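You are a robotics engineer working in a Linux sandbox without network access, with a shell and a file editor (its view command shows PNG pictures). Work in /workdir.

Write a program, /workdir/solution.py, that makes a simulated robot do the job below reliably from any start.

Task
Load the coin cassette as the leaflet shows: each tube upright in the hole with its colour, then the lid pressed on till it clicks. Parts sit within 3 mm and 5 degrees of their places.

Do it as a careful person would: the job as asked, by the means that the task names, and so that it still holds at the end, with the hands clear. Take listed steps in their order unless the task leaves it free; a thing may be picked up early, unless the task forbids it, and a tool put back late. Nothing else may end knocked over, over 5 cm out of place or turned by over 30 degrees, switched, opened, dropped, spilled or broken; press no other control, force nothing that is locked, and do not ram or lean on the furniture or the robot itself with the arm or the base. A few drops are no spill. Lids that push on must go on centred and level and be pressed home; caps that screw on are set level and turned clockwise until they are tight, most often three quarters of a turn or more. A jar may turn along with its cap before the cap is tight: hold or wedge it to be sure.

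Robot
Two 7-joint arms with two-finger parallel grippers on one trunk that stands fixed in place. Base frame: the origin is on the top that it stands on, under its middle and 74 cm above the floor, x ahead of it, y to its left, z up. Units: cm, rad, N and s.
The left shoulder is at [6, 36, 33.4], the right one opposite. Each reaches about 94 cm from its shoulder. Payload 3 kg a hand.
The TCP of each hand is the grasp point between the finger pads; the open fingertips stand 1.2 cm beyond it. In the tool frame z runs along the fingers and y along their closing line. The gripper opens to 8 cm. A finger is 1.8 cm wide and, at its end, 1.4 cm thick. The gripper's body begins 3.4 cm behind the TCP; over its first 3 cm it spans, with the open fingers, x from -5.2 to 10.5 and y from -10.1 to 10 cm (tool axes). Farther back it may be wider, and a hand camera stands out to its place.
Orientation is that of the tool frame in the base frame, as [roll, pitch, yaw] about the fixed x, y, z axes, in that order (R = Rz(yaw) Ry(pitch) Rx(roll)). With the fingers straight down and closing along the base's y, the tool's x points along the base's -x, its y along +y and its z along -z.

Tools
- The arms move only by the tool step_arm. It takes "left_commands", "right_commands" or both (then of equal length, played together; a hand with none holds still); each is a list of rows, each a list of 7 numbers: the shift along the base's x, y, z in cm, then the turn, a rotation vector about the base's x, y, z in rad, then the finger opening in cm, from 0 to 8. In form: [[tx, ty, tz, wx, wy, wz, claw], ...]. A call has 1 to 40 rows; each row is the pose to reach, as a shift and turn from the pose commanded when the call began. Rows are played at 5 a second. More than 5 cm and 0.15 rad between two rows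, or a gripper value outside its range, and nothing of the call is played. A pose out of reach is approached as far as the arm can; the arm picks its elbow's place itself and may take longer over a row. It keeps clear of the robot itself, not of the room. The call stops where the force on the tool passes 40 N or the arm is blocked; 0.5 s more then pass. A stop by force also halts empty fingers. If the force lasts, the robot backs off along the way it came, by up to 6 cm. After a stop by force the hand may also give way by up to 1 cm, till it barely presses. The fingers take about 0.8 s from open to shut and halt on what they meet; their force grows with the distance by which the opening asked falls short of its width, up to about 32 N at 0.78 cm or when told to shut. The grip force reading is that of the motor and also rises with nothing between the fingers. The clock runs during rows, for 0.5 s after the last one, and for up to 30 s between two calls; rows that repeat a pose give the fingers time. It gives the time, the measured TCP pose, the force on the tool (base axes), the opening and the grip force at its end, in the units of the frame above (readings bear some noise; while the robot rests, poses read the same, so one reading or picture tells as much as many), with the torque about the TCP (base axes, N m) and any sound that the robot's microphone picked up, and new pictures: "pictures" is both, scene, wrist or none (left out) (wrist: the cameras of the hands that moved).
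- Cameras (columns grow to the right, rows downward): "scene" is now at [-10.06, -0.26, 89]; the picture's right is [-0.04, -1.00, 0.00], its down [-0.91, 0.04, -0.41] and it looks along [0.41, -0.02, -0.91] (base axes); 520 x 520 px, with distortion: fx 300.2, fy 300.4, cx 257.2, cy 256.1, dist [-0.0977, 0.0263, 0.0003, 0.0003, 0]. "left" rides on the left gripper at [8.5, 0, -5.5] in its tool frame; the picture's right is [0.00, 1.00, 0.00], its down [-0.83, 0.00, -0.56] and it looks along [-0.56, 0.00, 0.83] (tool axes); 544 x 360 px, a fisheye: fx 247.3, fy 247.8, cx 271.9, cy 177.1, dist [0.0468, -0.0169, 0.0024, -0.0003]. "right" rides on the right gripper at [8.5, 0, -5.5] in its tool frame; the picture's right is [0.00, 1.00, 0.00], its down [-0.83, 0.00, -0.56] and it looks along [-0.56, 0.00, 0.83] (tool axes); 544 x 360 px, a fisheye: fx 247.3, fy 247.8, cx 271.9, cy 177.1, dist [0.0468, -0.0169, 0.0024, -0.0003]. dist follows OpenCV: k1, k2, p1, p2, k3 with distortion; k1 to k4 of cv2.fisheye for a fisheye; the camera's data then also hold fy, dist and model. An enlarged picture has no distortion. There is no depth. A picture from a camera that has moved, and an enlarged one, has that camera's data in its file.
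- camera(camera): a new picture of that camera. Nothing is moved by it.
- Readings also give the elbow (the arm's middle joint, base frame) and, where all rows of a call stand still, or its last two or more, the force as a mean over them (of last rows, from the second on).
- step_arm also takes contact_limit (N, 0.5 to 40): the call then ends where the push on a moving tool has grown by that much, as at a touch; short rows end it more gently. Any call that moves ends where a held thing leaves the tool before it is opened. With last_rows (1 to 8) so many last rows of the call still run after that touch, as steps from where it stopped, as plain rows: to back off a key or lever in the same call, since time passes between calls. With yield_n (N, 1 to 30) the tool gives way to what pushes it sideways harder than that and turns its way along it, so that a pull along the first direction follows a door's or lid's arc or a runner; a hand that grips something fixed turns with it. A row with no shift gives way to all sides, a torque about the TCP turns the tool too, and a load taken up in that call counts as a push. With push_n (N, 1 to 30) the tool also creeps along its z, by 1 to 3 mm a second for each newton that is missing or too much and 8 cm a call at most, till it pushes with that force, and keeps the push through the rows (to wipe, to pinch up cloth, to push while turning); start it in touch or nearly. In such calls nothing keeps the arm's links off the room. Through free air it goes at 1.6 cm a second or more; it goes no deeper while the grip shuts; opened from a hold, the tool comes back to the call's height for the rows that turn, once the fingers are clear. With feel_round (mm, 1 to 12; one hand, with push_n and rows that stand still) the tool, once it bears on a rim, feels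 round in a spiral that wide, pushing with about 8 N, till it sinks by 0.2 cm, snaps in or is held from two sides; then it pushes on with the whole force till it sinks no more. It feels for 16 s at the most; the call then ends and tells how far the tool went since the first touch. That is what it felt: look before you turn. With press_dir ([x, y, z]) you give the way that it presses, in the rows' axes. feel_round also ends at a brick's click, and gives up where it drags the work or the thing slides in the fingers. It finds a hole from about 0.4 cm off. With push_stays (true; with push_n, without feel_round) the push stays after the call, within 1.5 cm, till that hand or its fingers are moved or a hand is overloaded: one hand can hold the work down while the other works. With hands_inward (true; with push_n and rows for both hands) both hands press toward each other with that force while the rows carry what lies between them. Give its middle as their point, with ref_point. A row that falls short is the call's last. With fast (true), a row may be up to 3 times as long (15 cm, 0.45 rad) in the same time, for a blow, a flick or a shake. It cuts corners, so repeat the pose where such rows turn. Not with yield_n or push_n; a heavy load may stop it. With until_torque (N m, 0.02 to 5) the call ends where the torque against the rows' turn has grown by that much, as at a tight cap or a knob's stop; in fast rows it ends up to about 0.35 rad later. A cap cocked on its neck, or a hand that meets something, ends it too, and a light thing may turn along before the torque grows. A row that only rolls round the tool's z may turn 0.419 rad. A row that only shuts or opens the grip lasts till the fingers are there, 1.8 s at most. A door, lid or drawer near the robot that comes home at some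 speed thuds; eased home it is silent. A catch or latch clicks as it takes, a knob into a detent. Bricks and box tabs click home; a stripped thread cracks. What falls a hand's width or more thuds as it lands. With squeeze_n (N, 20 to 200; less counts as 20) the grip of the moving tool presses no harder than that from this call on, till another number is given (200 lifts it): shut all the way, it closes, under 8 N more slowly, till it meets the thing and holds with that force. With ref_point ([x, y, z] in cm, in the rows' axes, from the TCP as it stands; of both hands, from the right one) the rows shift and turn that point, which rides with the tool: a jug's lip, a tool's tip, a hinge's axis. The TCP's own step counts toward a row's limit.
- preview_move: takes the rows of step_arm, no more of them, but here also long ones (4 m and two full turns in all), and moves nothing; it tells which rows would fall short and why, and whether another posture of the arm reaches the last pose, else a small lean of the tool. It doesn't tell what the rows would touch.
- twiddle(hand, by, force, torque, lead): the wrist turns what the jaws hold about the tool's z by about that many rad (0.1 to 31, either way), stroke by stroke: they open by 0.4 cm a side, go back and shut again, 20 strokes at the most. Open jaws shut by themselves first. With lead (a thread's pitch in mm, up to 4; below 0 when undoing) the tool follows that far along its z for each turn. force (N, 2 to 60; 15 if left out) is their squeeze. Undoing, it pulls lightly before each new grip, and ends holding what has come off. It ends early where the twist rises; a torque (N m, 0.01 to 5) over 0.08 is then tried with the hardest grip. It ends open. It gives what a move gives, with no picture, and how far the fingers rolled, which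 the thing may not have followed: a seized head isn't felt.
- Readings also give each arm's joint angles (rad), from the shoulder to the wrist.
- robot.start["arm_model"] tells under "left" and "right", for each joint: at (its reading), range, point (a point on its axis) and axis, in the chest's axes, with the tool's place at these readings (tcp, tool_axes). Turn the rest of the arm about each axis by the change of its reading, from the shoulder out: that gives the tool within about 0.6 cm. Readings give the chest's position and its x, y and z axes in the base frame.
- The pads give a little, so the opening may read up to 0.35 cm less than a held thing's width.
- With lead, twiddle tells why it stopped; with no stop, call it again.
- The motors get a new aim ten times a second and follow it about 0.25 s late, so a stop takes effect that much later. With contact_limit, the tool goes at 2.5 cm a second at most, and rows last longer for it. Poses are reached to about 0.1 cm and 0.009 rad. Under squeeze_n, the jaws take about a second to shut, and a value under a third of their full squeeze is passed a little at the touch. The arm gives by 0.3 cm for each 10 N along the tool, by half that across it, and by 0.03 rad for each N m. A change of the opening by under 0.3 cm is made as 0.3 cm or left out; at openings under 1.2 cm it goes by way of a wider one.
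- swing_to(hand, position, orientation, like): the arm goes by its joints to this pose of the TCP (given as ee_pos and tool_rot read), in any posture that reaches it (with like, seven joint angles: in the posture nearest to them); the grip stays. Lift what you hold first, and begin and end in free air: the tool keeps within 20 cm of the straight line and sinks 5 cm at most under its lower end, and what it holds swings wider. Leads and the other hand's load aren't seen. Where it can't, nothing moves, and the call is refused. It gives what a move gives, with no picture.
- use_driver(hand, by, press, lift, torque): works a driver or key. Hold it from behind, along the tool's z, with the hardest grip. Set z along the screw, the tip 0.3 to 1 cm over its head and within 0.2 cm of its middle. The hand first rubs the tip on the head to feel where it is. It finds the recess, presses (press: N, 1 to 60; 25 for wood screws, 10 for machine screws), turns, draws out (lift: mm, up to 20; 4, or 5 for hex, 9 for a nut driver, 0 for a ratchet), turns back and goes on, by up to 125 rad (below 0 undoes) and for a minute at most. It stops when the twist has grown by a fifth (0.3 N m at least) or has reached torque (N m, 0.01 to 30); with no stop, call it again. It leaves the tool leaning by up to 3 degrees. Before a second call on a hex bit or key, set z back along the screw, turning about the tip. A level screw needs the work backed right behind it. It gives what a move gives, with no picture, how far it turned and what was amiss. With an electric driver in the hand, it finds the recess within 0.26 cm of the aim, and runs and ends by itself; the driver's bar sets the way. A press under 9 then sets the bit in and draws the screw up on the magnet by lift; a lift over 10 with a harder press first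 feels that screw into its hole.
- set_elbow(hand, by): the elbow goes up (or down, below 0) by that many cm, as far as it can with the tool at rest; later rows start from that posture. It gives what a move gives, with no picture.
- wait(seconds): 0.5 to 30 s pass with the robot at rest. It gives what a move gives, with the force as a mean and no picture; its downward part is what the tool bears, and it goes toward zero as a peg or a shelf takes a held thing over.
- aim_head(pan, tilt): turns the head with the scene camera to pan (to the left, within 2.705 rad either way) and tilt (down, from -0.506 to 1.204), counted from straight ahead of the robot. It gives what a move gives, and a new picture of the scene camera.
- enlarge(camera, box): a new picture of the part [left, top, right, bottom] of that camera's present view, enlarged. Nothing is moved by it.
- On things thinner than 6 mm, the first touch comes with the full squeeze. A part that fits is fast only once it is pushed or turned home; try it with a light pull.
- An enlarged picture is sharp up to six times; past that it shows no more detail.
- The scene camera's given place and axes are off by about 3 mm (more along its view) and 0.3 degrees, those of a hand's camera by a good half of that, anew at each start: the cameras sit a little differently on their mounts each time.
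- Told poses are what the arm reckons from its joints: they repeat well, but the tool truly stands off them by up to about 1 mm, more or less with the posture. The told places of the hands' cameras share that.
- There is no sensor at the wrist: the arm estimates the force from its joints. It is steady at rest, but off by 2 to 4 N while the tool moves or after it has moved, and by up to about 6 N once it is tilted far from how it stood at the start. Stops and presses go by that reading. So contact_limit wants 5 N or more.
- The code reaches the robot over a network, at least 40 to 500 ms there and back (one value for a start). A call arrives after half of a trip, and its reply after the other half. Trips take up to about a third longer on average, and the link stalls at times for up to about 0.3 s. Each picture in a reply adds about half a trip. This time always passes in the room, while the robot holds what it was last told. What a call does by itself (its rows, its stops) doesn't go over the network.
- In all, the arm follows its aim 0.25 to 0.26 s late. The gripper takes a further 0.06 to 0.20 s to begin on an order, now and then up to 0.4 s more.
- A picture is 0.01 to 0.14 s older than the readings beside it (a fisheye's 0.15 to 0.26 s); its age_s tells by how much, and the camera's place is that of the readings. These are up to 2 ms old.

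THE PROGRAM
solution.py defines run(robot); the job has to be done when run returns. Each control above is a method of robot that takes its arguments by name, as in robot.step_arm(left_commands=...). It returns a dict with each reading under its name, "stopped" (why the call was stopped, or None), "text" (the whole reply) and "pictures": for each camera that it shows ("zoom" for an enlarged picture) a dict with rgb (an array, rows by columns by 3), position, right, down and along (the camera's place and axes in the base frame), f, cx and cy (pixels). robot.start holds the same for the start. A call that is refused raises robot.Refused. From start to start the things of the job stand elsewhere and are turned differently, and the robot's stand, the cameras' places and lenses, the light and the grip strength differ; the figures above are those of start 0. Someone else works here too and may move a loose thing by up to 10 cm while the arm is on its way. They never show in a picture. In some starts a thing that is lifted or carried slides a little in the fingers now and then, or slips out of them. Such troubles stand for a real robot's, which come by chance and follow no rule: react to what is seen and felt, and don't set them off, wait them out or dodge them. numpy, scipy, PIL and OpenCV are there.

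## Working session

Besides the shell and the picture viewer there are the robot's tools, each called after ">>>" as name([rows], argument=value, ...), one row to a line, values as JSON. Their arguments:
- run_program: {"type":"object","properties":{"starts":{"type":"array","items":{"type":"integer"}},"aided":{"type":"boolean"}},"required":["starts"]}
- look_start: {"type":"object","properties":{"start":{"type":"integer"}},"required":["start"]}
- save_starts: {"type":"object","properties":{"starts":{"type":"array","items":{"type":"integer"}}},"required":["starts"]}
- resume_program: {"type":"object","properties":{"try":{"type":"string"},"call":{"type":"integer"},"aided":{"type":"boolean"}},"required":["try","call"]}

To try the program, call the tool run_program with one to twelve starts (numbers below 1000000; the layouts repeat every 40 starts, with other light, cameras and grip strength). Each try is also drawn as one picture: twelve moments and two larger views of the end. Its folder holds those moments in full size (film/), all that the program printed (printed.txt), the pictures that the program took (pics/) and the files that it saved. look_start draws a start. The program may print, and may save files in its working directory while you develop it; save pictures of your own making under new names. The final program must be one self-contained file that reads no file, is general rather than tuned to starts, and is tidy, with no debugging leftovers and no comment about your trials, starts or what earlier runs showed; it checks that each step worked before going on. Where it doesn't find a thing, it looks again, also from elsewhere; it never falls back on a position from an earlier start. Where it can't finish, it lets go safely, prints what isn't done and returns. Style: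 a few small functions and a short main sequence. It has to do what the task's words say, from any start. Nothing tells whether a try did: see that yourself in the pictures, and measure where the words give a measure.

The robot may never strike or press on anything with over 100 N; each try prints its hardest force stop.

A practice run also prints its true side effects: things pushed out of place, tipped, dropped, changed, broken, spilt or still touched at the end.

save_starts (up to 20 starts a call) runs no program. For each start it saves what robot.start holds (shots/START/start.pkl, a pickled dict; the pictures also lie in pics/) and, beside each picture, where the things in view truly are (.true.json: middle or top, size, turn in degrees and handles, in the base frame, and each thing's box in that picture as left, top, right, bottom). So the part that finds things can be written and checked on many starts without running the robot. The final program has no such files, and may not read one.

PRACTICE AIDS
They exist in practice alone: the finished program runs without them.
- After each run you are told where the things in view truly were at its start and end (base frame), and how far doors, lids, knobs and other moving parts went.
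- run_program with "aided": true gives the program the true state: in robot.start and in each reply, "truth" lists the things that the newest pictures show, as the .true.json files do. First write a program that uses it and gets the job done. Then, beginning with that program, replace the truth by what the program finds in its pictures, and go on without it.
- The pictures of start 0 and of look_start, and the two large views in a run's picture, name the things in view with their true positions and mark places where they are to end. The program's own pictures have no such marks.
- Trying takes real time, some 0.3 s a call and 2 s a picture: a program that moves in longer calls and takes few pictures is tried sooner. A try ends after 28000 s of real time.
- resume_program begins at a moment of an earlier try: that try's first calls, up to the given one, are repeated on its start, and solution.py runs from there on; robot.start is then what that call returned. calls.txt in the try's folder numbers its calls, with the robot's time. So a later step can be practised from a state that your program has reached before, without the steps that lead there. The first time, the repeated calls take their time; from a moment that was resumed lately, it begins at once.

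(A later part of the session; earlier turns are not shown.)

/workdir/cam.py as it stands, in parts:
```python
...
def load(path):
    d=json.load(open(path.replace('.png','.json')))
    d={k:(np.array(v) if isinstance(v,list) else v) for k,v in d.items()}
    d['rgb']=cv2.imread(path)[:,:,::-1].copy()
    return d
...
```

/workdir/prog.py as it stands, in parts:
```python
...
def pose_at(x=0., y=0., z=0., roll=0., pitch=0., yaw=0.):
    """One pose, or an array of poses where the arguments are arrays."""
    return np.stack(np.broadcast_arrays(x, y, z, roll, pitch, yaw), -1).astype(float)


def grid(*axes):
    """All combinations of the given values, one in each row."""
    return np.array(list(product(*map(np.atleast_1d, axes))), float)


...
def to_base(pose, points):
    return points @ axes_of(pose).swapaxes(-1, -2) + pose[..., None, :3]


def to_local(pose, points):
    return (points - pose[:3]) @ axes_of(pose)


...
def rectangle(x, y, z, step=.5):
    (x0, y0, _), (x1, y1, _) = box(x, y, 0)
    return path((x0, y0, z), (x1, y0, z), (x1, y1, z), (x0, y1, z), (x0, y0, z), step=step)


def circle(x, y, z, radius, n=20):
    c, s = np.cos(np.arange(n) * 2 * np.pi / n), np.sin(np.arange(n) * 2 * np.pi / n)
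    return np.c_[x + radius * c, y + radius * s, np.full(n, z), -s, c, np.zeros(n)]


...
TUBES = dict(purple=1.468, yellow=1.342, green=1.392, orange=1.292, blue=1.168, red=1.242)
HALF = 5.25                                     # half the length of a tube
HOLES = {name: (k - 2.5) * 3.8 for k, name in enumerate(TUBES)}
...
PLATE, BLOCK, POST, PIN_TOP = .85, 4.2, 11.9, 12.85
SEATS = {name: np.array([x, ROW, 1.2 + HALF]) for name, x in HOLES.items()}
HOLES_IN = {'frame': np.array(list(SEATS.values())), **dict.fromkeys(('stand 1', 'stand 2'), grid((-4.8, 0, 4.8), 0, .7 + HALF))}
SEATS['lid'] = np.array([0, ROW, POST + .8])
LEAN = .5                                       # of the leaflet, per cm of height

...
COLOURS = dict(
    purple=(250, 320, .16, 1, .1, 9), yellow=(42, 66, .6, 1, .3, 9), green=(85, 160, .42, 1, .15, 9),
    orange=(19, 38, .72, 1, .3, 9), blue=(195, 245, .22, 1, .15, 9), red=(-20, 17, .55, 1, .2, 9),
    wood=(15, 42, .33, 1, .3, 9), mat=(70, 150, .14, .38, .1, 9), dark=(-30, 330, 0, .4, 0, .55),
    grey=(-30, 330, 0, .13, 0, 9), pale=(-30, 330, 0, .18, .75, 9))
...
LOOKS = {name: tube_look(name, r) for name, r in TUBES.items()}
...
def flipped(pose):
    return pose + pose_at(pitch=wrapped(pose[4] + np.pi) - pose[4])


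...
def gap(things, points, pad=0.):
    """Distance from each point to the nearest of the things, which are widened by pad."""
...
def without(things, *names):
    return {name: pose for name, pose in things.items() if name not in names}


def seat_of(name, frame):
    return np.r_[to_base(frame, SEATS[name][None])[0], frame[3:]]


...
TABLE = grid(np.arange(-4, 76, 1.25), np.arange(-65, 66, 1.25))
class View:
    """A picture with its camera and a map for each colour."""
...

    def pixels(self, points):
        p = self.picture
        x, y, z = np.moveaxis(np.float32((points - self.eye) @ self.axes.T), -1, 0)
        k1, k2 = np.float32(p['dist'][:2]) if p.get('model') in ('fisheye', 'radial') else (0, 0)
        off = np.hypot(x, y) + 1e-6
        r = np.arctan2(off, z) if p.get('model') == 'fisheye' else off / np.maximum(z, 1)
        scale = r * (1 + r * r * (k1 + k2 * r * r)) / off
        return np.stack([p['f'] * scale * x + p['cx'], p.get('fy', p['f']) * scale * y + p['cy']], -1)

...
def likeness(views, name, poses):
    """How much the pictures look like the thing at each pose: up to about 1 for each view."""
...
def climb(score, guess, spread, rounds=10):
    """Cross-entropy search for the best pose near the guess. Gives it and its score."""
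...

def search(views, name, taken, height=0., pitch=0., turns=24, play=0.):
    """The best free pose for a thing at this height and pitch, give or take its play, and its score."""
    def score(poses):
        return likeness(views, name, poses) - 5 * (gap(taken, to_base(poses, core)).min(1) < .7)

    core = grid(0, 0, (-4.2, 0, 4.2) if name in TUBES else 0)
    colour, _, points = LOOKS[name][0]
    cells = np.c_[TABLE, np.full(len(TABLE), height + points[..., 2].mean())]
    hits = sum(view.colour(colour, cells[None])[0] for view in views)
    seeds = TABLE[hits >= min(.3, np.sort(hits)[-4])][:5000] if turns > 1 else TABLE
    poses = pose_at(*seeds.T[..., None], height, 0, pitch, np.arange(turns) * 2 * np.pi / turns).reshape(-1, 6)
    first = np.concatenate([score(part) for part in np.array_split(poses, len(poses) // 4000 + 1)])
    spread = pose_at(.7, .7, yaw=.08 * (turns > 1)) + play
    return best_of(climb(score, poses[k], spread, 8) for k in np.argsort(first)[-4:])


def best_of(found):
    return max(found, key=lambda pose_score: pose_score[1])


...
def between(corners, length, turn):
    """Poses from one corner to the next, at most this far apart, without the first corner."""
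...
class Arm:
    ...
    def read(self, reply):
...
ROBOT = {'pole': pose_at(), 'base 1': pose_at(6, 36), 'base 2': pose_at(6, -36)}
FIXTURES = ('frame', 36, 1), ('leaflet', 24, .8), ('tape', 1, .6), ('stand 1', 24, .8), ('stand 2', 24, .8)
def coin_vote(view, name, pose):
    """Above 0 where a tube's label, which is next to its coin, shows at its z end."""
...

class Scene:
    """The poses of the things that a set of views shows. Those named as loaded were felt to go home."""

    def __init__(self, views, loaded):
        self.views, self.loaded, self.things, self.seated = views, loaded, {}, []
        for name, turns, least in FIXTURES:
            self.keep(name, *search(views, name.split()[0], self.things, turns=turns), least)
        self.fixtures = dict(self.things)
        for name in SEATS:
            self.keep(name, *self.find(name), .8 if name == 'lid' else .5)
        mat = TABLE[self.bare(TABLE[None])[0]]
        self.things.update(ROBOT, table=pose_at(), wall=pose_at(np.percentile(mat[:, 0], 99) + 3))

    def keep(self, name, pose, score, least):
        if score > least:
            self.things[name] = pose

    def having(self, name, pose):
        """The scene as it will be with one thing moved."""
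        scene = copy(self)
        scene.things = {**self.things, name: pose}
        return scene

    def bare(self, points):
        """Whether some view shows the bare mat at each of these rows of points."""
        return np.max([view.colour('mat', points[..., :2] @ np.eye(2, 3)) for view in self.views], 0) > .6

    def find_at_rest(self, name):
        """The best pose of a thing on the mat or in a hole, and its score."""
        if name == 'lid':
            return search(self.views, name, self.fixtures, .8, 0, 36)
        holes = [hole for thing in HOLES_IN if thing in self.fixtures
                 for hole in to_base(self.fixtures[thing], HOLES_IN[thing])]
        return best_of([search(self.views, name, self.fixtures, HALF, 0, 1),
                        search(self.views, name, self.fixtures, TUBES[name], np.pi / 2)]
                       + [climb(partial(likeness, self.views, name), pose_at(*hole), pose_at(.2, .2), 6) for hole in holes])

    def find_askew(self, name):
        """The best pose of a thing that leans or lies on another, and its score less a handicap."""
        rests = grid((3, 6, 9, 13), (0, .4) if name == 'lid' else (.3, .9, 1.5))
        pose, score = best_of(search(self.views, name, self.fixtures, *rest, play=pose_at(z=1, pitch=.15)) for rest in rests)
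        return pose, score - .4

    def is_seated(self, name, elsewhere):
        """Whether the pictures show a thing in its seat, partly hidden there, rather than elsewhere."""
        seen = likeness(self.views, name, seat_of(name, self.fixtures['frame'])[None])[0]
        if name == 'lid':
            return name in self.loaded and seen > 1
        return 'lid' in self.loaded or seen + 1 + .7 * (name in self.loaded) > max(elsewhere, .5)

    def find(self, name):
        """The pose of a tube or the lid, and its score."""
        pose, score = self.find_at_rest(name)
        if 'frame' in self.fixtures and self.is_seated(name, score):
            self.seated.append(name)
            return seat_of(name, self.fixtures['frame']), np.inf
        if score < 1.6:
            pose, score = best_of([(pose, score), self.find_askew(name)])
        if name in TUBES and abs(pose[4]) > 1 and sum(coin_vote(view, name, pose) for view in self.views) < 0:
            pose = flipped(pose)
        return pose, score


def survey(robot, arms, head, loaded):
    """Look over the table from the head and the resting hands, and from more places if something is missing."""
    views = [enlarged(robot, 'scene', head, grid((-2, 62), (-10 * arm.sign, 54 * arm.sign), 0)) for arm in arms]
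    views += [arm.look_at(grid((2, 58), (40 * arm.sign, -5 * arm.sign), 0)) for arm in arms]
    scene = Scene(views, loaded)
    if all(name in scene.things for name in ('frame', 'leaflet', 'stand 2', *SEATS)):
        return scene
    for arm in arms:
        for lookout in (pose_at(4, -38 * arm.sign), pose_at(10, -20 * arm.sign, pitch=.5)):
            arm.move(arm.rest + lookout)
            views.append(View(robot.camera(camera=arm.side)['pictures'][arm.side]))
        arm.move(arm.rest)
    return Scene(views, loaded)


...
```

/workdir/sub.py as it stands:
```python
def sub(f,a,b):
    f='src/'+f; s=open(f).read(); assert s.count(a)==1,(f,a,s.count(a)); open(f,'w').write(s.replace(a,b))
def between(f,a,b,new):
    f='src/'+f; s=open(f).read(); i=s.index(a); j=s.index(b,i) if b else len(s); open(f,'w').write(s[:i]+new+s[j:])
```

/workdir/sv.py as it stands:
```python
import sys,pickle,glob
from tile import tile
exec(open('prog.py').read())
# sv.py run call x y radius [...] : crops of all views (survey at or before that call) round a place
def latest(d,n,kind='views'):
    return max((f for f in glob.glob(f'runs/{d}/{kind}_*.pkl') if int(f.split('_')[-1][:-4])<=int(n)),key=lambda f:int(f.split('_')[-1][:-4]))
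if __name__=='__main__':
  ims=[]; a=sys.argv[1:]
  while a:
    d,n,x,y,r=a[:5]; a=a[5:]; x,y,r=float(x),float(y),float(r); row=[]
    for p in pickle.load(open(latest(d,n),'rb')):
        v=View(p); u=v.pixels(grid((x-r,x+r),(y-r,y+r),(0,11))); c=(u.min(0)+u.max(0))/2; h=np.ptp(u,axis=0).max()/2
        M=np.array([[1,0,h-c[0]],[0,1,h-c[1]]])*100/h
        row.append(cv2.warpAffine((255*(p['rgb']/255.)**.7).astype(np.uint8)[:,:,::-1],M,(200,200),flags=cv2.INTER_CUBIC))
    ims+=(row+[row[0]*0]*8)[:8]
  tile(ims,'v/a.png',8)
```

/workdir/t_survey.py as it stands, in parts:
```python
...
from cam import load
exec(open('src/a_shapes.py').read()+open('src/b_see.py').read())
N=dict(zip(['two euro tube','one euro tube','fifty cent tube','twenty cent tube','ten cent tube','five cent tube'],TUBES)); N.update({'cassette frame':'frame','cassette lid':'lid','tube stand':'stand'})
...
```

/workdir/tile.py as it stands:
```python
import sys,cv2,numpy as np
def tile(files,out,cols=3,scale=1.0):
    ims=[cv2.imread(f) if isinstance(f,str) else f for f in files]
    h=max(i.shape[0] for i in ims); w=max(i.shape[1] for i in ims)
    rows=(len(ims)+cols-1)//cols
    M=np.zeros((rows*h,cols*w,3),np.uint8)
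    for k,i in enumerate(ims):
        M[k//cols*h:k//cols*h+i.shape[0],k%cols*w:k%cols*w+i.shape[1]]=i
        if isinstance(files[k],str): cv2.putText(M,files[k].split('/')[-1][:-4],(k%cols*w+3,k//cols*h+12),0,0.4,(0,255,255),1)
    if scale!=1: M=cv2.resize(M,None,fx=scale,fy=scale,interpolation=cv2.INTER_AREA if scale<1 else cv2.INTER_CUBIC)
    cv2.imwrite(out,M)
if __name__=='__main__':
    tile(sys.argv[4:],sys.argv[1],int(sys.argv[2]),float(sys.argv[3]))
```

```bash
cd /workdir && export OMP_NUM_THREADS=1 && timeout 200 python sv.py 017_start5 25 11 9 6  017_start5 25 1 -16 5 017_start6 186 16.7 -45.2 5 017_start6 15 33.7 19 6 017_start7 67 31 -15 8 && python - <<'E'
from PIL import Image
print(Image.open('/workdir/v/a.png').size)
E
grep -h -e PLAN -e RETRY runs/017_start7/log.txt | cut -c1-250 | head -5
```

```text
(1600, 1000)
[44 157s] PLAN purple right there [ 30.   -66.    42.     0.     0.15   4.71] [ 19.1  -31.75  41.     0.    -0.84   3.67] [ 19.1  -31.75  14.     0.    -0.84   3.67] grip [-2.04  0.   -1.84  0.    0.84  0.  ] top 15 [21.   -6.    5.25  0.    0.    3.
[72 312s] PLAN purple left there [30.   66.   42.    0.    0.15  1.57] [ 29.77 -14.95  18.     0.    -0.55  -0.24] [ 29.77 -14.95  14.     0.    -0.55  -0.24] grip [ 0.    0.   -3.05  0.   -0.    0.  ] top 23 final
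[78 326s] RETRY purple: the fingers did not get it
[96 441s] PLAN purple left there [30.   66.   42.    0.    0.15  1.57] [ 29.01 -13.86  23.     0.    -0.69  -0.32] [ 29.01 -13.86  14.     0.    -0.69  -0.32] grip [ 0.   -0.   -3.05  0.    0.    0.  ] top 23 final
[99 450s] RETRY purple: it was moved
```

View /workdir/v/a.png

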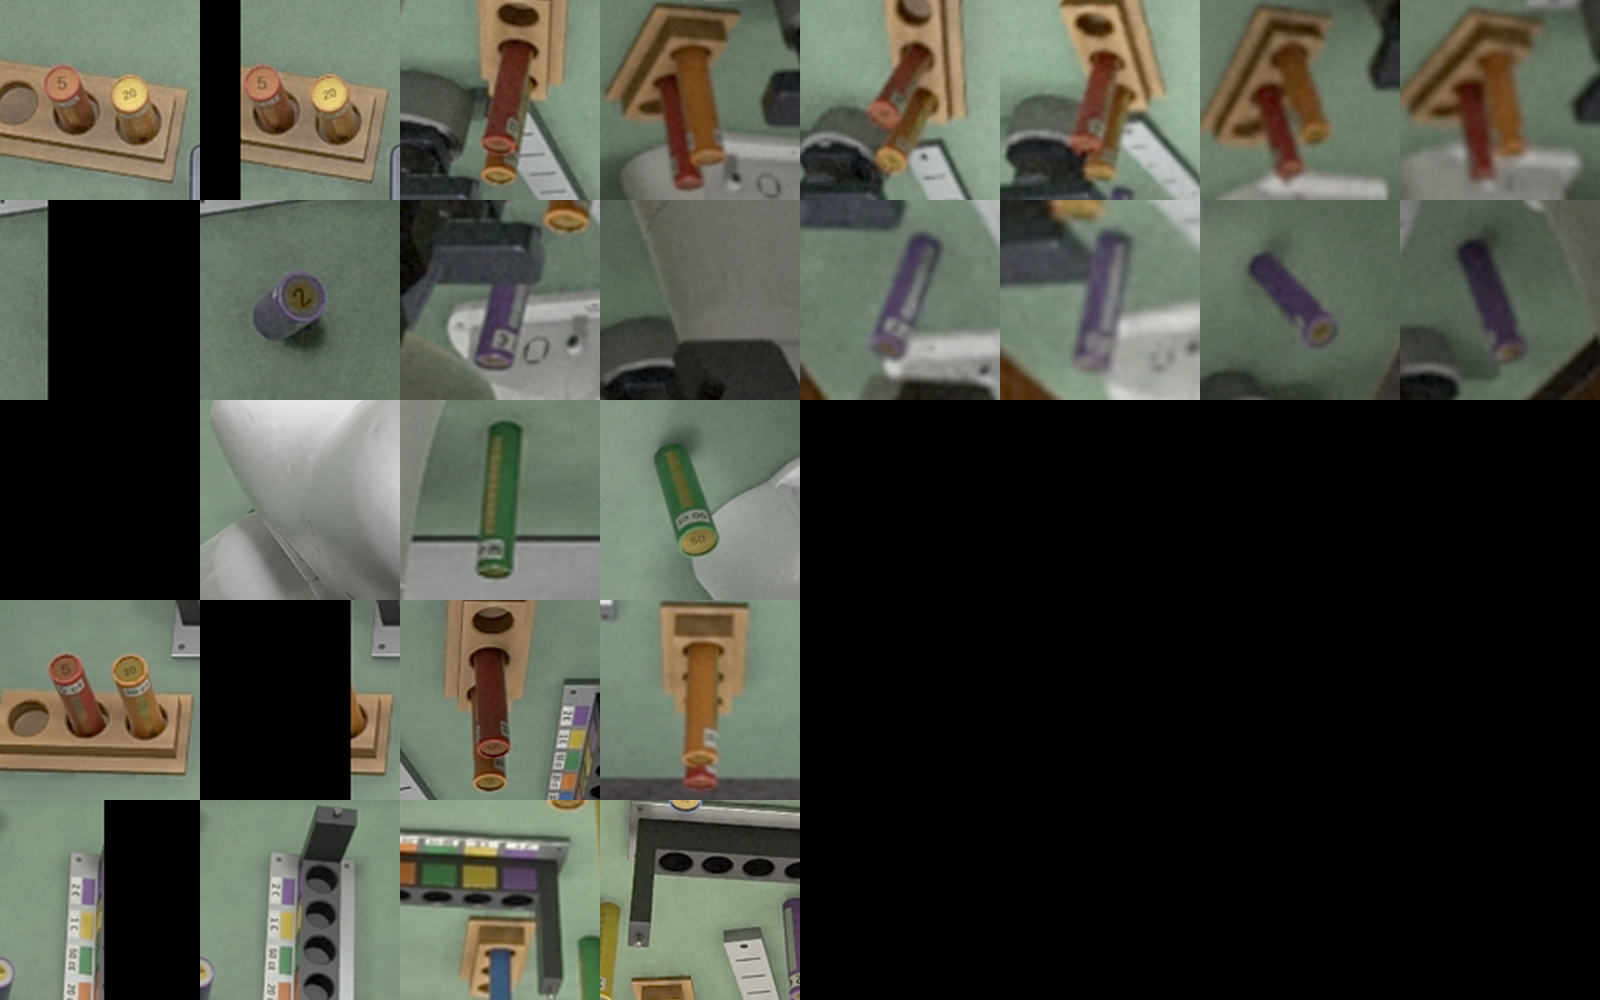

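```bash
cd /workdir && export OMP_NUM_THREADS=1 && cat > truth.py <<'E'
import json,glob,re,pickle,numpy as np
NAMES={'two euro tube':'purple','one euro tube':'yellow','fifty cent tube':'green','twenty cent tube':'orange','ten cent tube':'blue','five cent tube':'red','cassette lid':'lid','cassette frame':'frame'}
def truth(st):
    T={}
    for f in glob.glob(f'shots/{st%40}/pics/*.true.json'):
        for t in json.load(open(f))['things']:
            if t['name'] in NAMES: T[NAMES[t['name']]]=t
    return T
def first(d): return min(glob.glob(d+'/views_*.pkl'),key=lambda f:int(f.split('_')[-1][:-4]))
def start_of(d): return int(re.search(r'start(\d+)',d).group(1))
E
cat > t_hue.py <<'E'
from truth import *
exec(open('prog.py').read())
import matplotlib; matplotlib.use('Agg'); import matplotlib.pyplot as plt
fig,ax=plt.subplots(2,3,figsize=(16,10))
for d in sorted(glob.glob('runs/01[67]_*')):
    T=truth(start_of(d)); views=[View(p) for p in pickle.load(open(first(d),'rb'))]
    for k,v in enumerate(views):
        hsv=cv2.cvtColor(np.exp(v.tint),cv2.COLOR_RGB2HSV); hsv[...,0]=(hsv[...,0]+30)%360-30
        for n in TUBES:
            if n not in T or T[n]['tilt']>5: continue
            pose=pose_at(*T[n]['centre']); pose,sc=climb(partial(likeness,[v],n),pose,pose_at(.2,.2),4)
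            if sc<.35: continue
            eye=to_local(pose,v.eye); a=np.arctan2(eye[1],eye[0])+np.linspace(-.9,.9,7); r=TUBES[n]
            pts=to_base(pose,np.array([[(r*np.cos(b),r*np.sin(b),z) for b in a] for z in np.linspace(-2,3,6)]))
            s=cv2.remap(hsv,np.float32(v.pixels(pts)),None,cv2.INTER_NEAREST).reshape(-1,3)
            A=ax[int(k>1),0 if n in('red','orange','yellow') else 1 if n=='green' else 2]; A.plot(s[:,0],s[:,1],'.',color=n if n!='yellow' else 'y',ms=2)
            if n=='red' and k<2: print(d[5:],k,np.percentile(s[:,0],(10,50,90)).round(),np.percentile(s[:,1],(10,50,90)).round(2))
for row in ax:
    row[0].set_xlim(-20,80); row[1].set_xlim(30,180); row[2].set_xlim(120,330)
    for A in row:
        for n in (*TUBES,'mat'):
            c=COLOURS[n]; A.add_patch(plt.Rectangle((c[0],c[2]),c[1]-c[0],c[3]-c[2],fill=False))
plt.tight_layout(); plt.savefig('v/a.png',dpi=80)
E
timeout 500 python t_hue.py
```

```text
Traceback (most recent call last):
  File "/workdir/t_hue.py", line 3, in <module>
    import matplotlib; matplotlib.use('Agg'); import matplotlib.pyplot as plt
    ^^^^^^^^^^^^^^^^^
ModuleNotFoundError: No module named 'matplotlib'
```

View /workdir/v/a.png

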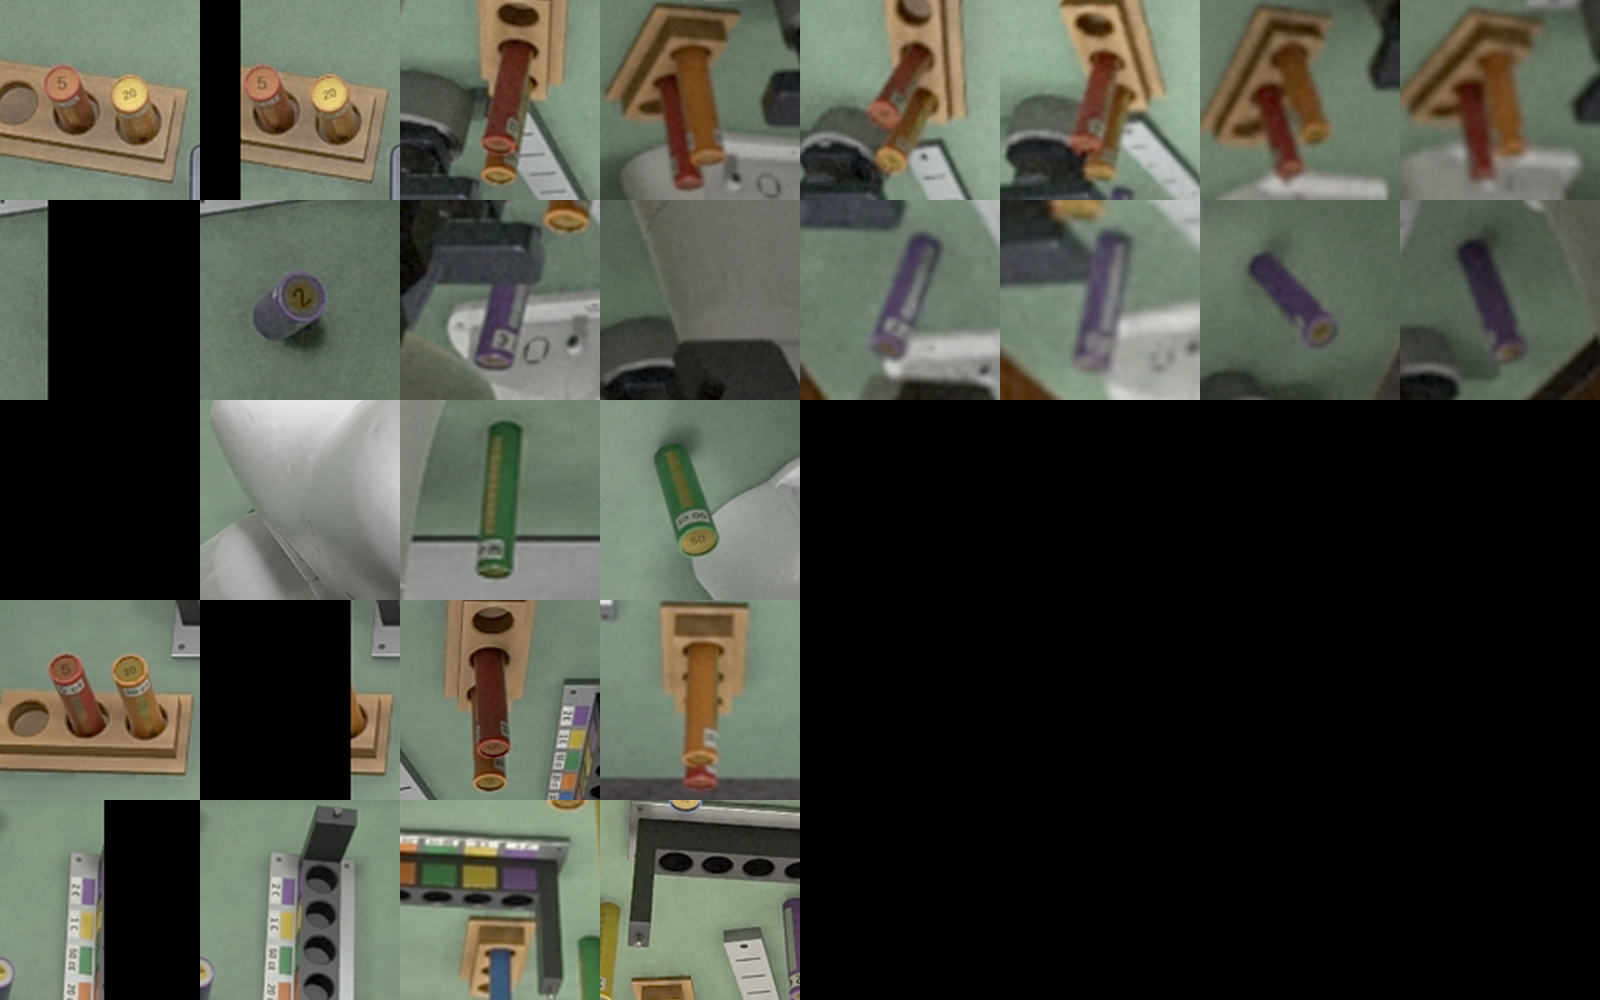

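```bash
cd /workdir && export OMP_NUM_THREADS=1 && cat > t_hue.py <<'E'
from truth import *
exec(open('prog.py').read())
im=np.full((2,300,1400,3),255,np.uint8); BG=dict(red=(0,0,255),orange=(0,140,255),yellow=(0,180,180),green=(0,160,0),blue=(255,60,0),purple=(200,0,160),mat=(0,0,0))
px=lambda h,s:(int(4*(h+20)),int(299-299*s))
for d in sorted(glob.glob('runs/01[67]_*')):
    T=truth(start_of(d)); views=[View(p) for p in pickle.load(open(first(d),'rb'))]
    for k,v in enumerate(views):
        hsv=cv2.cvtColor(np.exp(v.tint),cv2.COLOR_RGB2HSV); hsv[...,0]=(hsv[...,0]+30)%360-30
        for n in TUBES:
            if n not in T or T[n]['tilt']>5: continue
            pose=pose_at(*T[n]['centre']); pose,sc=climb(partial(likeness,[v],n),pose,pose_at(.2,.2),4)
            if sc<.3: continue
            eye=to_local(pose,v.eye); a=np.arctan2(eye[1],eye[0])+np.linspace(-.9,.9,7); r=TUBES[n]
            pts=to_base(pose,np.array([[(r*np.cos(b),r*np.sin(b),z) for b in a] for z in np.linspace(-2,3,6)]))
            s=cv2.remap(hsv,np.float32(v.pixels(pts)),None,cv2.INTER_NEAREST).reshape(-1,3)
            for h,t,_ in s: cv2.circle(im[int(k>1)],px(h,t),0,BG[n],1)
for i in im:
    for n in BG: c=COLOURS[n]; cv2.rectangle(i,px(c[0],c[2]),px(c[1],c[3]),BG[n])
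cv2.imwrite('v/a.png',np.vstack(im))
E
timeout 500 python t_hue.py
```

```text
(no output)
```

View /workdir/v/a.png

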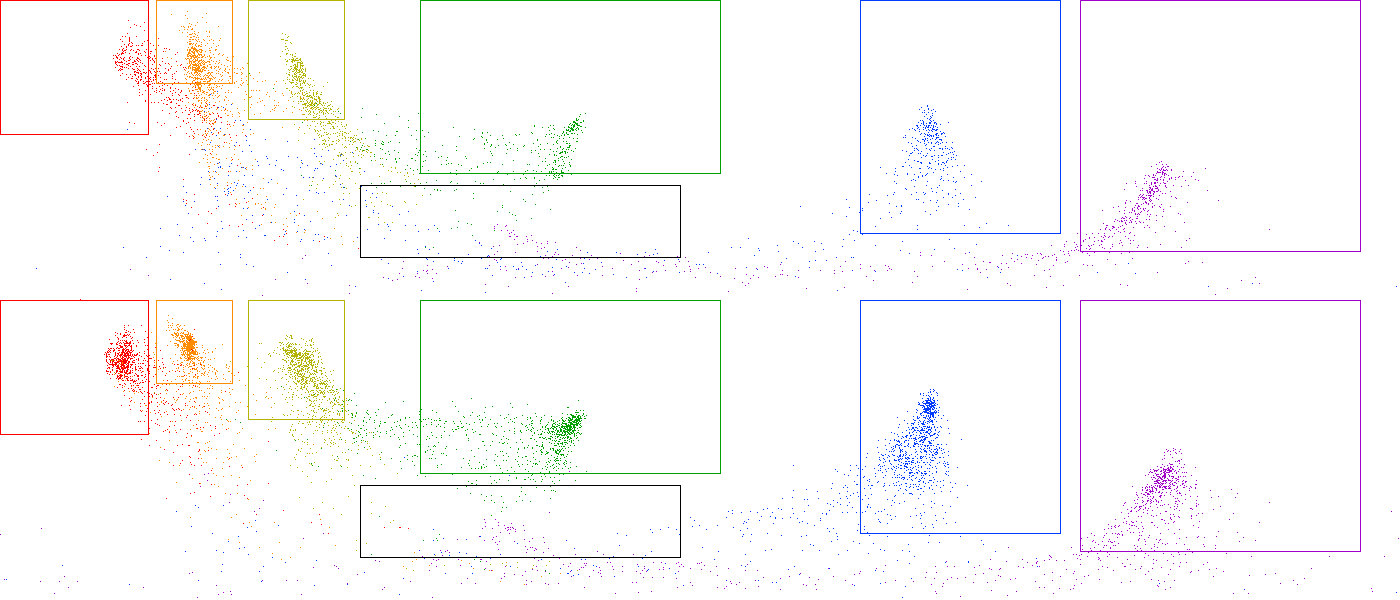

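```bash
cd /workdir && export OMP_NUM_THREADS=1 && cp -r src src_v2
python - <<'E'
from sub import *
sub('a_shapes.py',"orange=(19, 38, .72, 1, .3, 9)","orange=(21, 38, .72, 1, .3, 9)")
sub('b_see.py','''    def pixels(self, points):''','''    def ignoring(self, parts):
        """The same view without these colours, each within the outline of its points."""
        view = copy(self)
        view.maps = dict(self.maps)
        for name, points in parts.items():
            view.maps[name] = cv2.fillConvexPoly(self.maps[name].copy(), cv2.convexHull(np.int32(self.pixels(points))), 0)
        return view

    def pixels(self, points):''')
between('b_see.py','def search(','def best_of(','''def free_likeness(views, name, taken, poses):
    """The likeness, much lowered where the pose is inside one of the things already found."""
    core = grid(0, 0, (-4.2, 0, 4.2) if name in TUBES else 0)
    return likeness(views, name, poses) - 5 * (gap(taken, to_base(poses, core)).min(1) < .7)


def search(views, name, taken, height=0., pitch=0., turns=24, play=0.):
    """The best free pose for a thing at this height and pitch, give or take its play, and its score."""
    score = partial(free_likeness, views, name, taken)
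    colour, _, points = LOOKS[name][0]
    cells = np.c_[TABLE, np.full(len(TABLE), height + points[..., 2].mean())]
    hits = sum(view.colour(colour, cells[None])[0] for view in views)
    seeds = TABLE[hits >= min(.3, np.sort(hits)[-4])][:5000] if turns > 1 else TABLE
    poses = pose_at(*seeds.T[..., None], height, 0, pitch, np.arange(turns) * 2 * np.pi / turns).reshape(-1, 6)
    first = np.concatenate([score(part) for part in np.array_split(poses, len(poses) // 4000 + 1)])
    spread = pose_at(.7, .7, yaw=.08 * (turns > 1)) + play
    return best_of(climb(score, poses[k], spread, 8) for k in np.argsort(first)[-4:])


''')
between('d_scene.py','class Scene:','    def having(','''class Scene:
    """The poses of the things that a set of views shows. Those named as loaded were felt to go home."""

    def __init__(self, views, loaded):
        self.views, self.loaded, self.things, self.scores, self.seated = views, loaded, {}, {}, []
        for name, turns, least in FIXTURES:
            self.keep(name, *search(views, name.split()[0], self.things, turns=turns), least)
        if 'frame' not in self.things:
            return
        patches = {name: to_base(self.things['frame'], PATCH + (x, 0, 0)) for name, x in HOLES.items()}
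        self.plain_views = [view.ignoring(patches) for view in views]
        # The coins make red look partly orange, and orange partly yellow, so red claims its place first.
        for name in [*reversed(TUBES), 'lid']:
            self.keep(name, *self.find(name), .8 if name == 'lid' else .5)
        mat = TABLE[self.bare(TABLE[None])[0]]
        self.things.update(ROBOT, table=pose_at(), wall=pose_at(np.percentile(mat[:, 0], 99)))

    def keep(self, name, pose, score, least):
        if score > least:
            self.things[name], self.scores[name] = pose, score

    def is_plain(self):
        """Whether all that matters was seen clearly."""
        return all(self.scores.get(name, 0) > 1 for name in ('frame', 'leaflet', 'stand 2', *SEATS))

''')
between('d_scene.py','    def find_at_rest(','def survey(','''    def find_at_rest(self, name):
        """The best pose of a thing on the mat or in a hole, and its score."""
        look = self.plain_views, name, self.things
        if name == 'lid':
            return search(*look, .8, 0, 36)
        holes = [hole for thing in HOLES_IN if thing in self.things for hole in to_base(self.things[thing], HOLES_IN[thing])]
        in_hole = partial(free_likeness, self.plain_views, name, without(self.things, *HOLES_IN))
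        return best_of([search(*look, HALF, 0, 1), search(*look, TUBES[name], np.pi / 2)]
                       + [climb(in_hole, pose_at(*hole), pose_at(.2, .2), 6) for hole in holes])

    def find_askew(self, name):
        """The best pose of a thing that leans or lies on another, and its score less a handicap."""
        rests = grid((3, 6, 9, 13), (0, .4) if name == 'lid' else (.3, .9, 1.5))
        pose, score = best_of(
            search(self.plain_views, name, self.things, *rest, play=pose_at(z=1, pitch=.15)) for rest in rests)
        return pose, score - .1 * len(self.views)

    def is_seated(self, name, elsewhere):
        """Whether the pictures show a thing in its seat, partly hidden there, rather than elsewhere."""
        seen = likeness(self.views, name, seat_of(name, self.things['frame'])[None])[0]
        if name == 'lid':
            return name in self.loaded and seen > 1
        return 'lid' in self.loaded or seen + len(self.views) / 4 * (1 + .7 * (name in self.loaded)) > max(elsewhere, .5)

    def find(self, name):
        """The pose of a tube or the lid, and its score."""
        pose, score = self.find_at_rest(name)
        if self.is_seated(name, score):
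            self.seated.append(name)
            return seat_of(name, self.things['frame']), np.inf
        if score < .4 * len(self.views):
            pose, score = best_of([(pose, score), self.find_askew(name)])
        if name in TUBES and abs(pose[4]) > 1 and sum(coin_vote(view, name, pose) for view in self.views) < 0:
            pose = flipped(pose)
        return pose, score


''')
sub('a_shapes.py',"LEAN = .5 ","PATCH = grid((-2, 2), (-3.4, -1.4), (PLATE, BLOCK))     # round the colour patches before a hole\nLEAN = .5 ")
E
./build.sh && cat > t_all.py <<'E'
import sys,time
from truth import *
exec(open('prog.py').read())
for d in sys.argv[1:]:
    f=d if d.endswith('.pkl') else first(d); T=truth(start_of(d)); t=time.time()
    sc=Scene([View(p) for p in pickle.load(open(f,'rb'))],[]); s=f[5:]+f' {len(sc.views)}v '
    for n in SEATS:
        if n not in sc.things: s+=f'{n[0]}:MISSING '; continue
        p=sc.things[n]; e=np.linalg.norm(p[:3]-T[n]['centre']) if n in T else -1
        s+=f'{n[0]}:{sc.scores[n]:.1f}'+(f'!({p[0]:.1f},{p[1]:.1f},{p[2]:.1f},p{np.degrees(p[4]):.0f})' if abs(e)>.9 and n not in sc.seated else '')+' '
    print(s,'' if sc.is_plain() else 'NOTPLAIN',f'{time.time()-t:.0f}s',flush=True)
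E
(timeout 560 python t_all.py runs/017_start{0,1,3,5,6,7} runs/017_start6/views_186.pkl runs/017_start7/views_067.pkl runs/017_start5/views_025.pkl runs/017_start5/views_619.pkl runs/017_start5/views_419.pkl > v/1.txt &
timeout 560 python t_all.py runs/017_start{8,9,10,12,15,16} runs/016_start{4,13,14,24,25} > v/2.txt; wait; cat v/1.txt v/2.txt)
```

```text
1015 prog.py
017_start0/views_015.pkl 4v p:1.6 y:2.5 g:1.7 o:2.0 b:1.9 r:1.3 l:3.3   25s
017_start1/views_015.pkl 4v p:2.3 y:3.1 g:1.9 o:2.8 b:2.0 r:1.0 l:2.0  NOTPLAIN 20s
017_start3/views_015.pkl 4v p:1.8 y:2.6 g:1.1 o:1.8 b:1.6 r:1.3!(30.4,20.7,8.8,p70) l:2.6   23s
017_start5/views_015.pkl 4v p:MISSING y:1.8 g:1.8 o:1.7 b:2.2 r:1.6 l:2.8  NOTPLAIN 20s
017_start6/views_015.pkl 4v p:2.2 y:1.6 g:1.1!(16.7,-45.2,5.2,p0) o:1.7 b:1.9 r:1.2 l:3.4   27s
017_start7/views_015.pkl 4v p:1.8!(19.1,-31.7,5.2,p0) y:2.2 g:1.6!(42.4,-37.5,5.2,p0) o:2.0 b:1.8 r:1.5 l:2.7   24s
017_start6/views_186.pkl 4v p:inf y:inf g:0.8!(16.6,-45.2,5.2,p0) o:1.9!(50.7,27.0,5.2,p0) b:1.8 r:1.9 l:3.4  NOTPLAIN 20s
017_start7/views_067.pkl 4v p:0.5!(21.2,-5.4,5.2,p0) y:2.2 g:1.5!(42.3,-37.5,5.2,p0) o:1.9 b:1.8 r:1.5 l:2.7  NOTPLAIN 28s
017_start5/views_025.pkl 8v p:2.1 y:4.1 g:2.1 o:3.9 b:3.7 r:4.0 l:5.8   48s
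017_start5/views_619.pkl 4v p:inf y:inf g:inf o:1.6 b:1.7 r:1.7 l:2.4!(38.9,18.4,0.8,p0)   20s
017_start5/views_419.pkl 4v p:inf y:2.3!(38.9,32.8,1.3,p-90) g:1.8 o:1.5 b:2.2 r:1.7 l:2.4!(38.6,18.2,0.8,p0)   20s
017_start8/views_015.pkl 4v p:1.9 y:2.5 g:1.3 o:2.5!(14.0,-1.0,6.0,p0) b:1.9 r:1.6 l:2.1   22s
017_start9/views_015.pkl 4v p:1.3 y:1.7 g:1.4 o:2.0 b:1.5 r:1.9 l:3.1   29s
017_start10/views_015.pkl 4v p:2.4 y:1.8 g:2.1 o:1.3 b:1.7 r:1.2 l:3.3   23s
017_start12/views_015.pkl 4v p:2.6 y:2.0 g:2.4 o:1.7 b:2.5 r:1.5 l:3.1   18s
017_start15/views_015.pkl 4v p:2.2 y:3.0 g:1.4!(26.4,-50.7,5.2,p0) o:2.7 b:2.1 r:2.1 l:3.1   19s
017_start16/views_015.pkl 4v p:1.5!(11.8,-49.9,1.5,p90) y:2.2 g:2.0 o:2.3 b:2.0 r:1.7 l:3.7   20s
016_start4/views_013.pkl 4v p:2.6 y:3.0 g:2.3 o:2.6 b:1.6 r:2.1 l:3.4   20s
016_start13/views_013.pkl 4v p:1.9 y:1.9 g:1.9 o:2.0 b:2.0 r:1.4 l:3.0   19s
016_start14/views_013.pkl 4v p:2.3 y:2.5 g:1.1 o:1.5 b:2.5 r:1.5 l:2.9   27s
016_start24/views_013.pkl 4v p:2.0 y:3.1 g:2.3 o:2.2 b:1.3 r:0.9!(23.6,7.7,7.5,p20) l:2.3  NOTPLAIN 24s
016_start25/views_013.pkl 4v p:2.2 y:2.4 g:1.8 o:2.7 b:2.0 r:2.1 l:2.9   15s
```

```bash
cd /workdir && export OMP_NUM_THREADS=1 && python - <<'E'
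from truth import *
for s,n in((3,'red'),(24,'red'),(16,'purple'),(1,'red')): print(s,truth(s).get(n))
E
cat > t_map.py <<'E'
import sys,pickle
from tile import tile
exec(open('prog.py').read())
ims=[]; a=sys.argv[1:]
while a:
    f,c,x,y,r=a[:5]; a=a[5:]; x,y,r=float(x),float(y),float(r)
    for p in pickle.load(open('runs/'+f,'rb'))[:4]:
        v=View(p); u=v.pixels(grid((x-r,x+r),(y-r,y+r),(0,11))); cc=(u.min(0)+u.max(0))/2; h=np.ptp(u,axis=0).max()/2
        M=np.array([[1,0,h-cc[0]],[0,1,h-cc[1]]])*70/h
        ims+=[cv2.warpAffine(i,M,(140,140)) for i in (p['rgb'][:,:,::-1],np.uint8(np.dstack([v.maps['mat']*120,v.maps[c]*255,v.maps[c]*255])))]
tile(ims,'v/a.png',8)
E
python t_map.py 017_start3/views_015.pkl red 30 21 5 016_start24/views_013.pkl red 23.6 7.7 5 017_start7/views_067.pkl purple 21.2 -5.4 4 017_start6/views_186.pkl green 16.6 -45.2 4 017_start16/views_015.pkl purple 11.8 -49.9 6
```

```text
3 {'name': 'five cent tube', 'centre': [30.7, 19.7, 6.0], 'size': [2.5, 2.5, 10.5], 'yaw': -75.0, 'tilt': 0, 'foot_top_z': [0.7, 11.2], 'box': [71, -94, 160, -22]}
24 {'name': 'five cent tube', 'centre': [22.7, 7.0, 6.0], 'size': [2.5, 2.5, 10.5], 'yaw': -68.0, 'tilt': 0, 'foot_top_z': [0.7, 11.2], 'box': [110, -95, 143, -74]}
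16 None
1 {'name': 'five cent tube', 'centre': [22.3, 4.6, 6.0], 'size': [2.5, 2.5, 10.5], 'yaw': -56.0, 'tilt': 0, 'foot_top_z': [0.7, 11.2]}
```

View /workdir/v/a.png

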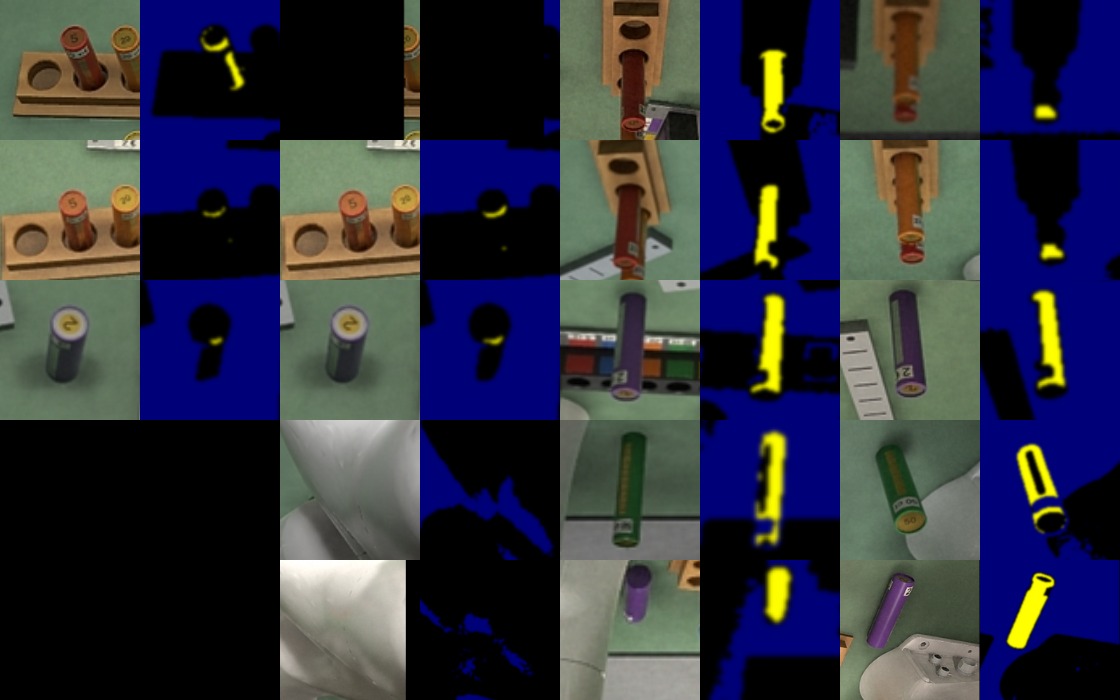

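```bash
cd /workdir && export OMP_NUM_THREADS=1 && cat > t_true.py <<'E'
from truth import *
exec(open('prog.py').read())
D=[(truth(start_of(d)),pickle.load(open(first(d),'rb'))) for d in sorted(glob.glob('runs/01[67]_*'))]
D.append(({'purple':dict(centre=(21.1,-5.7,5.25),tilt=0)},pickle.load(open('runs/017_start7/views_067.pkl','rb'))))
D.append(({'green':dict(centre=(16.6,-45.2,5.25),tilt=0)},pickle.load(open('runs/017_start6/views_186.pkl','rb'))))
base=dict(COLOURS)
for label,ch in (('now',{}),('v.4',dict(mat=(70,150,.14,.38,.4,9))),('v.55',dict(mat=(70,150,.14,.38,.55,9))),('v.55s',dict(mat=(85,135,.16,.36,.55,9))),('v.7s',dict(mat=(85,135,.16,.36,.7,9)))):
    COLOURS.update(base); COLOURS.update(ch); S={n:[] for n in TUBES}; B=[]
    for T,P in D:
        views=[View(p) for p in P]
        B.append(np.mean([(v.colour('mat',TABLE[None]@np.eye(2,3))[0]>.6).mean() for v in views]+[0])*1.25)
        B[-1]=(B[-1],(np.max([v.colour('mat',TABLE[None]@np.eye(2,3))[0] for v in views],0)>.6).mean())
        for n in TUBES:
            if n in T and T[n]['tilt']<5: S[n].append(climb(partial(likeness,views,n),pose_at(*T[n]['centre']),pose_at(.2,.2),4)[1])
    print(label,np.mean(B,0).round(3),np.min(B,0).round(3),{n[0]:np.percentile(S[n],(0,50)).round(1).tolist() for n in S},flush=True)
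E
timeout 550 python t_true.py
```

```text
now [0.429 0.721] [0.318 0.546] {'p': [-0.1, 2.0], 'y': [1.6, 2.2], 'g': [0.8, 1.7], 'o': [1.3, 2.0], 'b': [1.3, 1.9], 'r': [0.8, 1.5]}
v.4 [0.412 0.681] [0.302 0.505] {'p': [0.2, 2.0], 'y': [1.6, 2.2], 'g': [0.8, 1.7], 'o': [1.3, 2.0], 'b': [1.3, 1.9], 'r': [0.8, 1.5]}
v.55 [0.402 0.659] [0.291 0.481] {'p': [0.3, 2.0], 'y': [1.6, 2.3], 'g': [0.8, 1.8], 'o': [1.3, 2.0], 'b': [1.3, 1.9], 'r': [0.8, 1.5]}
v.55s [0.386 0.637] [0.276 0.457] {'p': [0.8, 2.1], 'y': [1.7, 2.4], 'g': [1.2, 1.9], 'o': [1.4, 2.1], 'b': [1.4, 2.0], 'r': [0.9, 1.5]}
v.7s [0.369 0.599] [0.261 0.431] {'p': [0.9, 2.2], 'y': [1.7, 2.4], 'g': [1.2, 2.0], 'o': [1.4, 2.1], 'b': [1.4, 2.0], 'r': [0.9, 1.5]}
```

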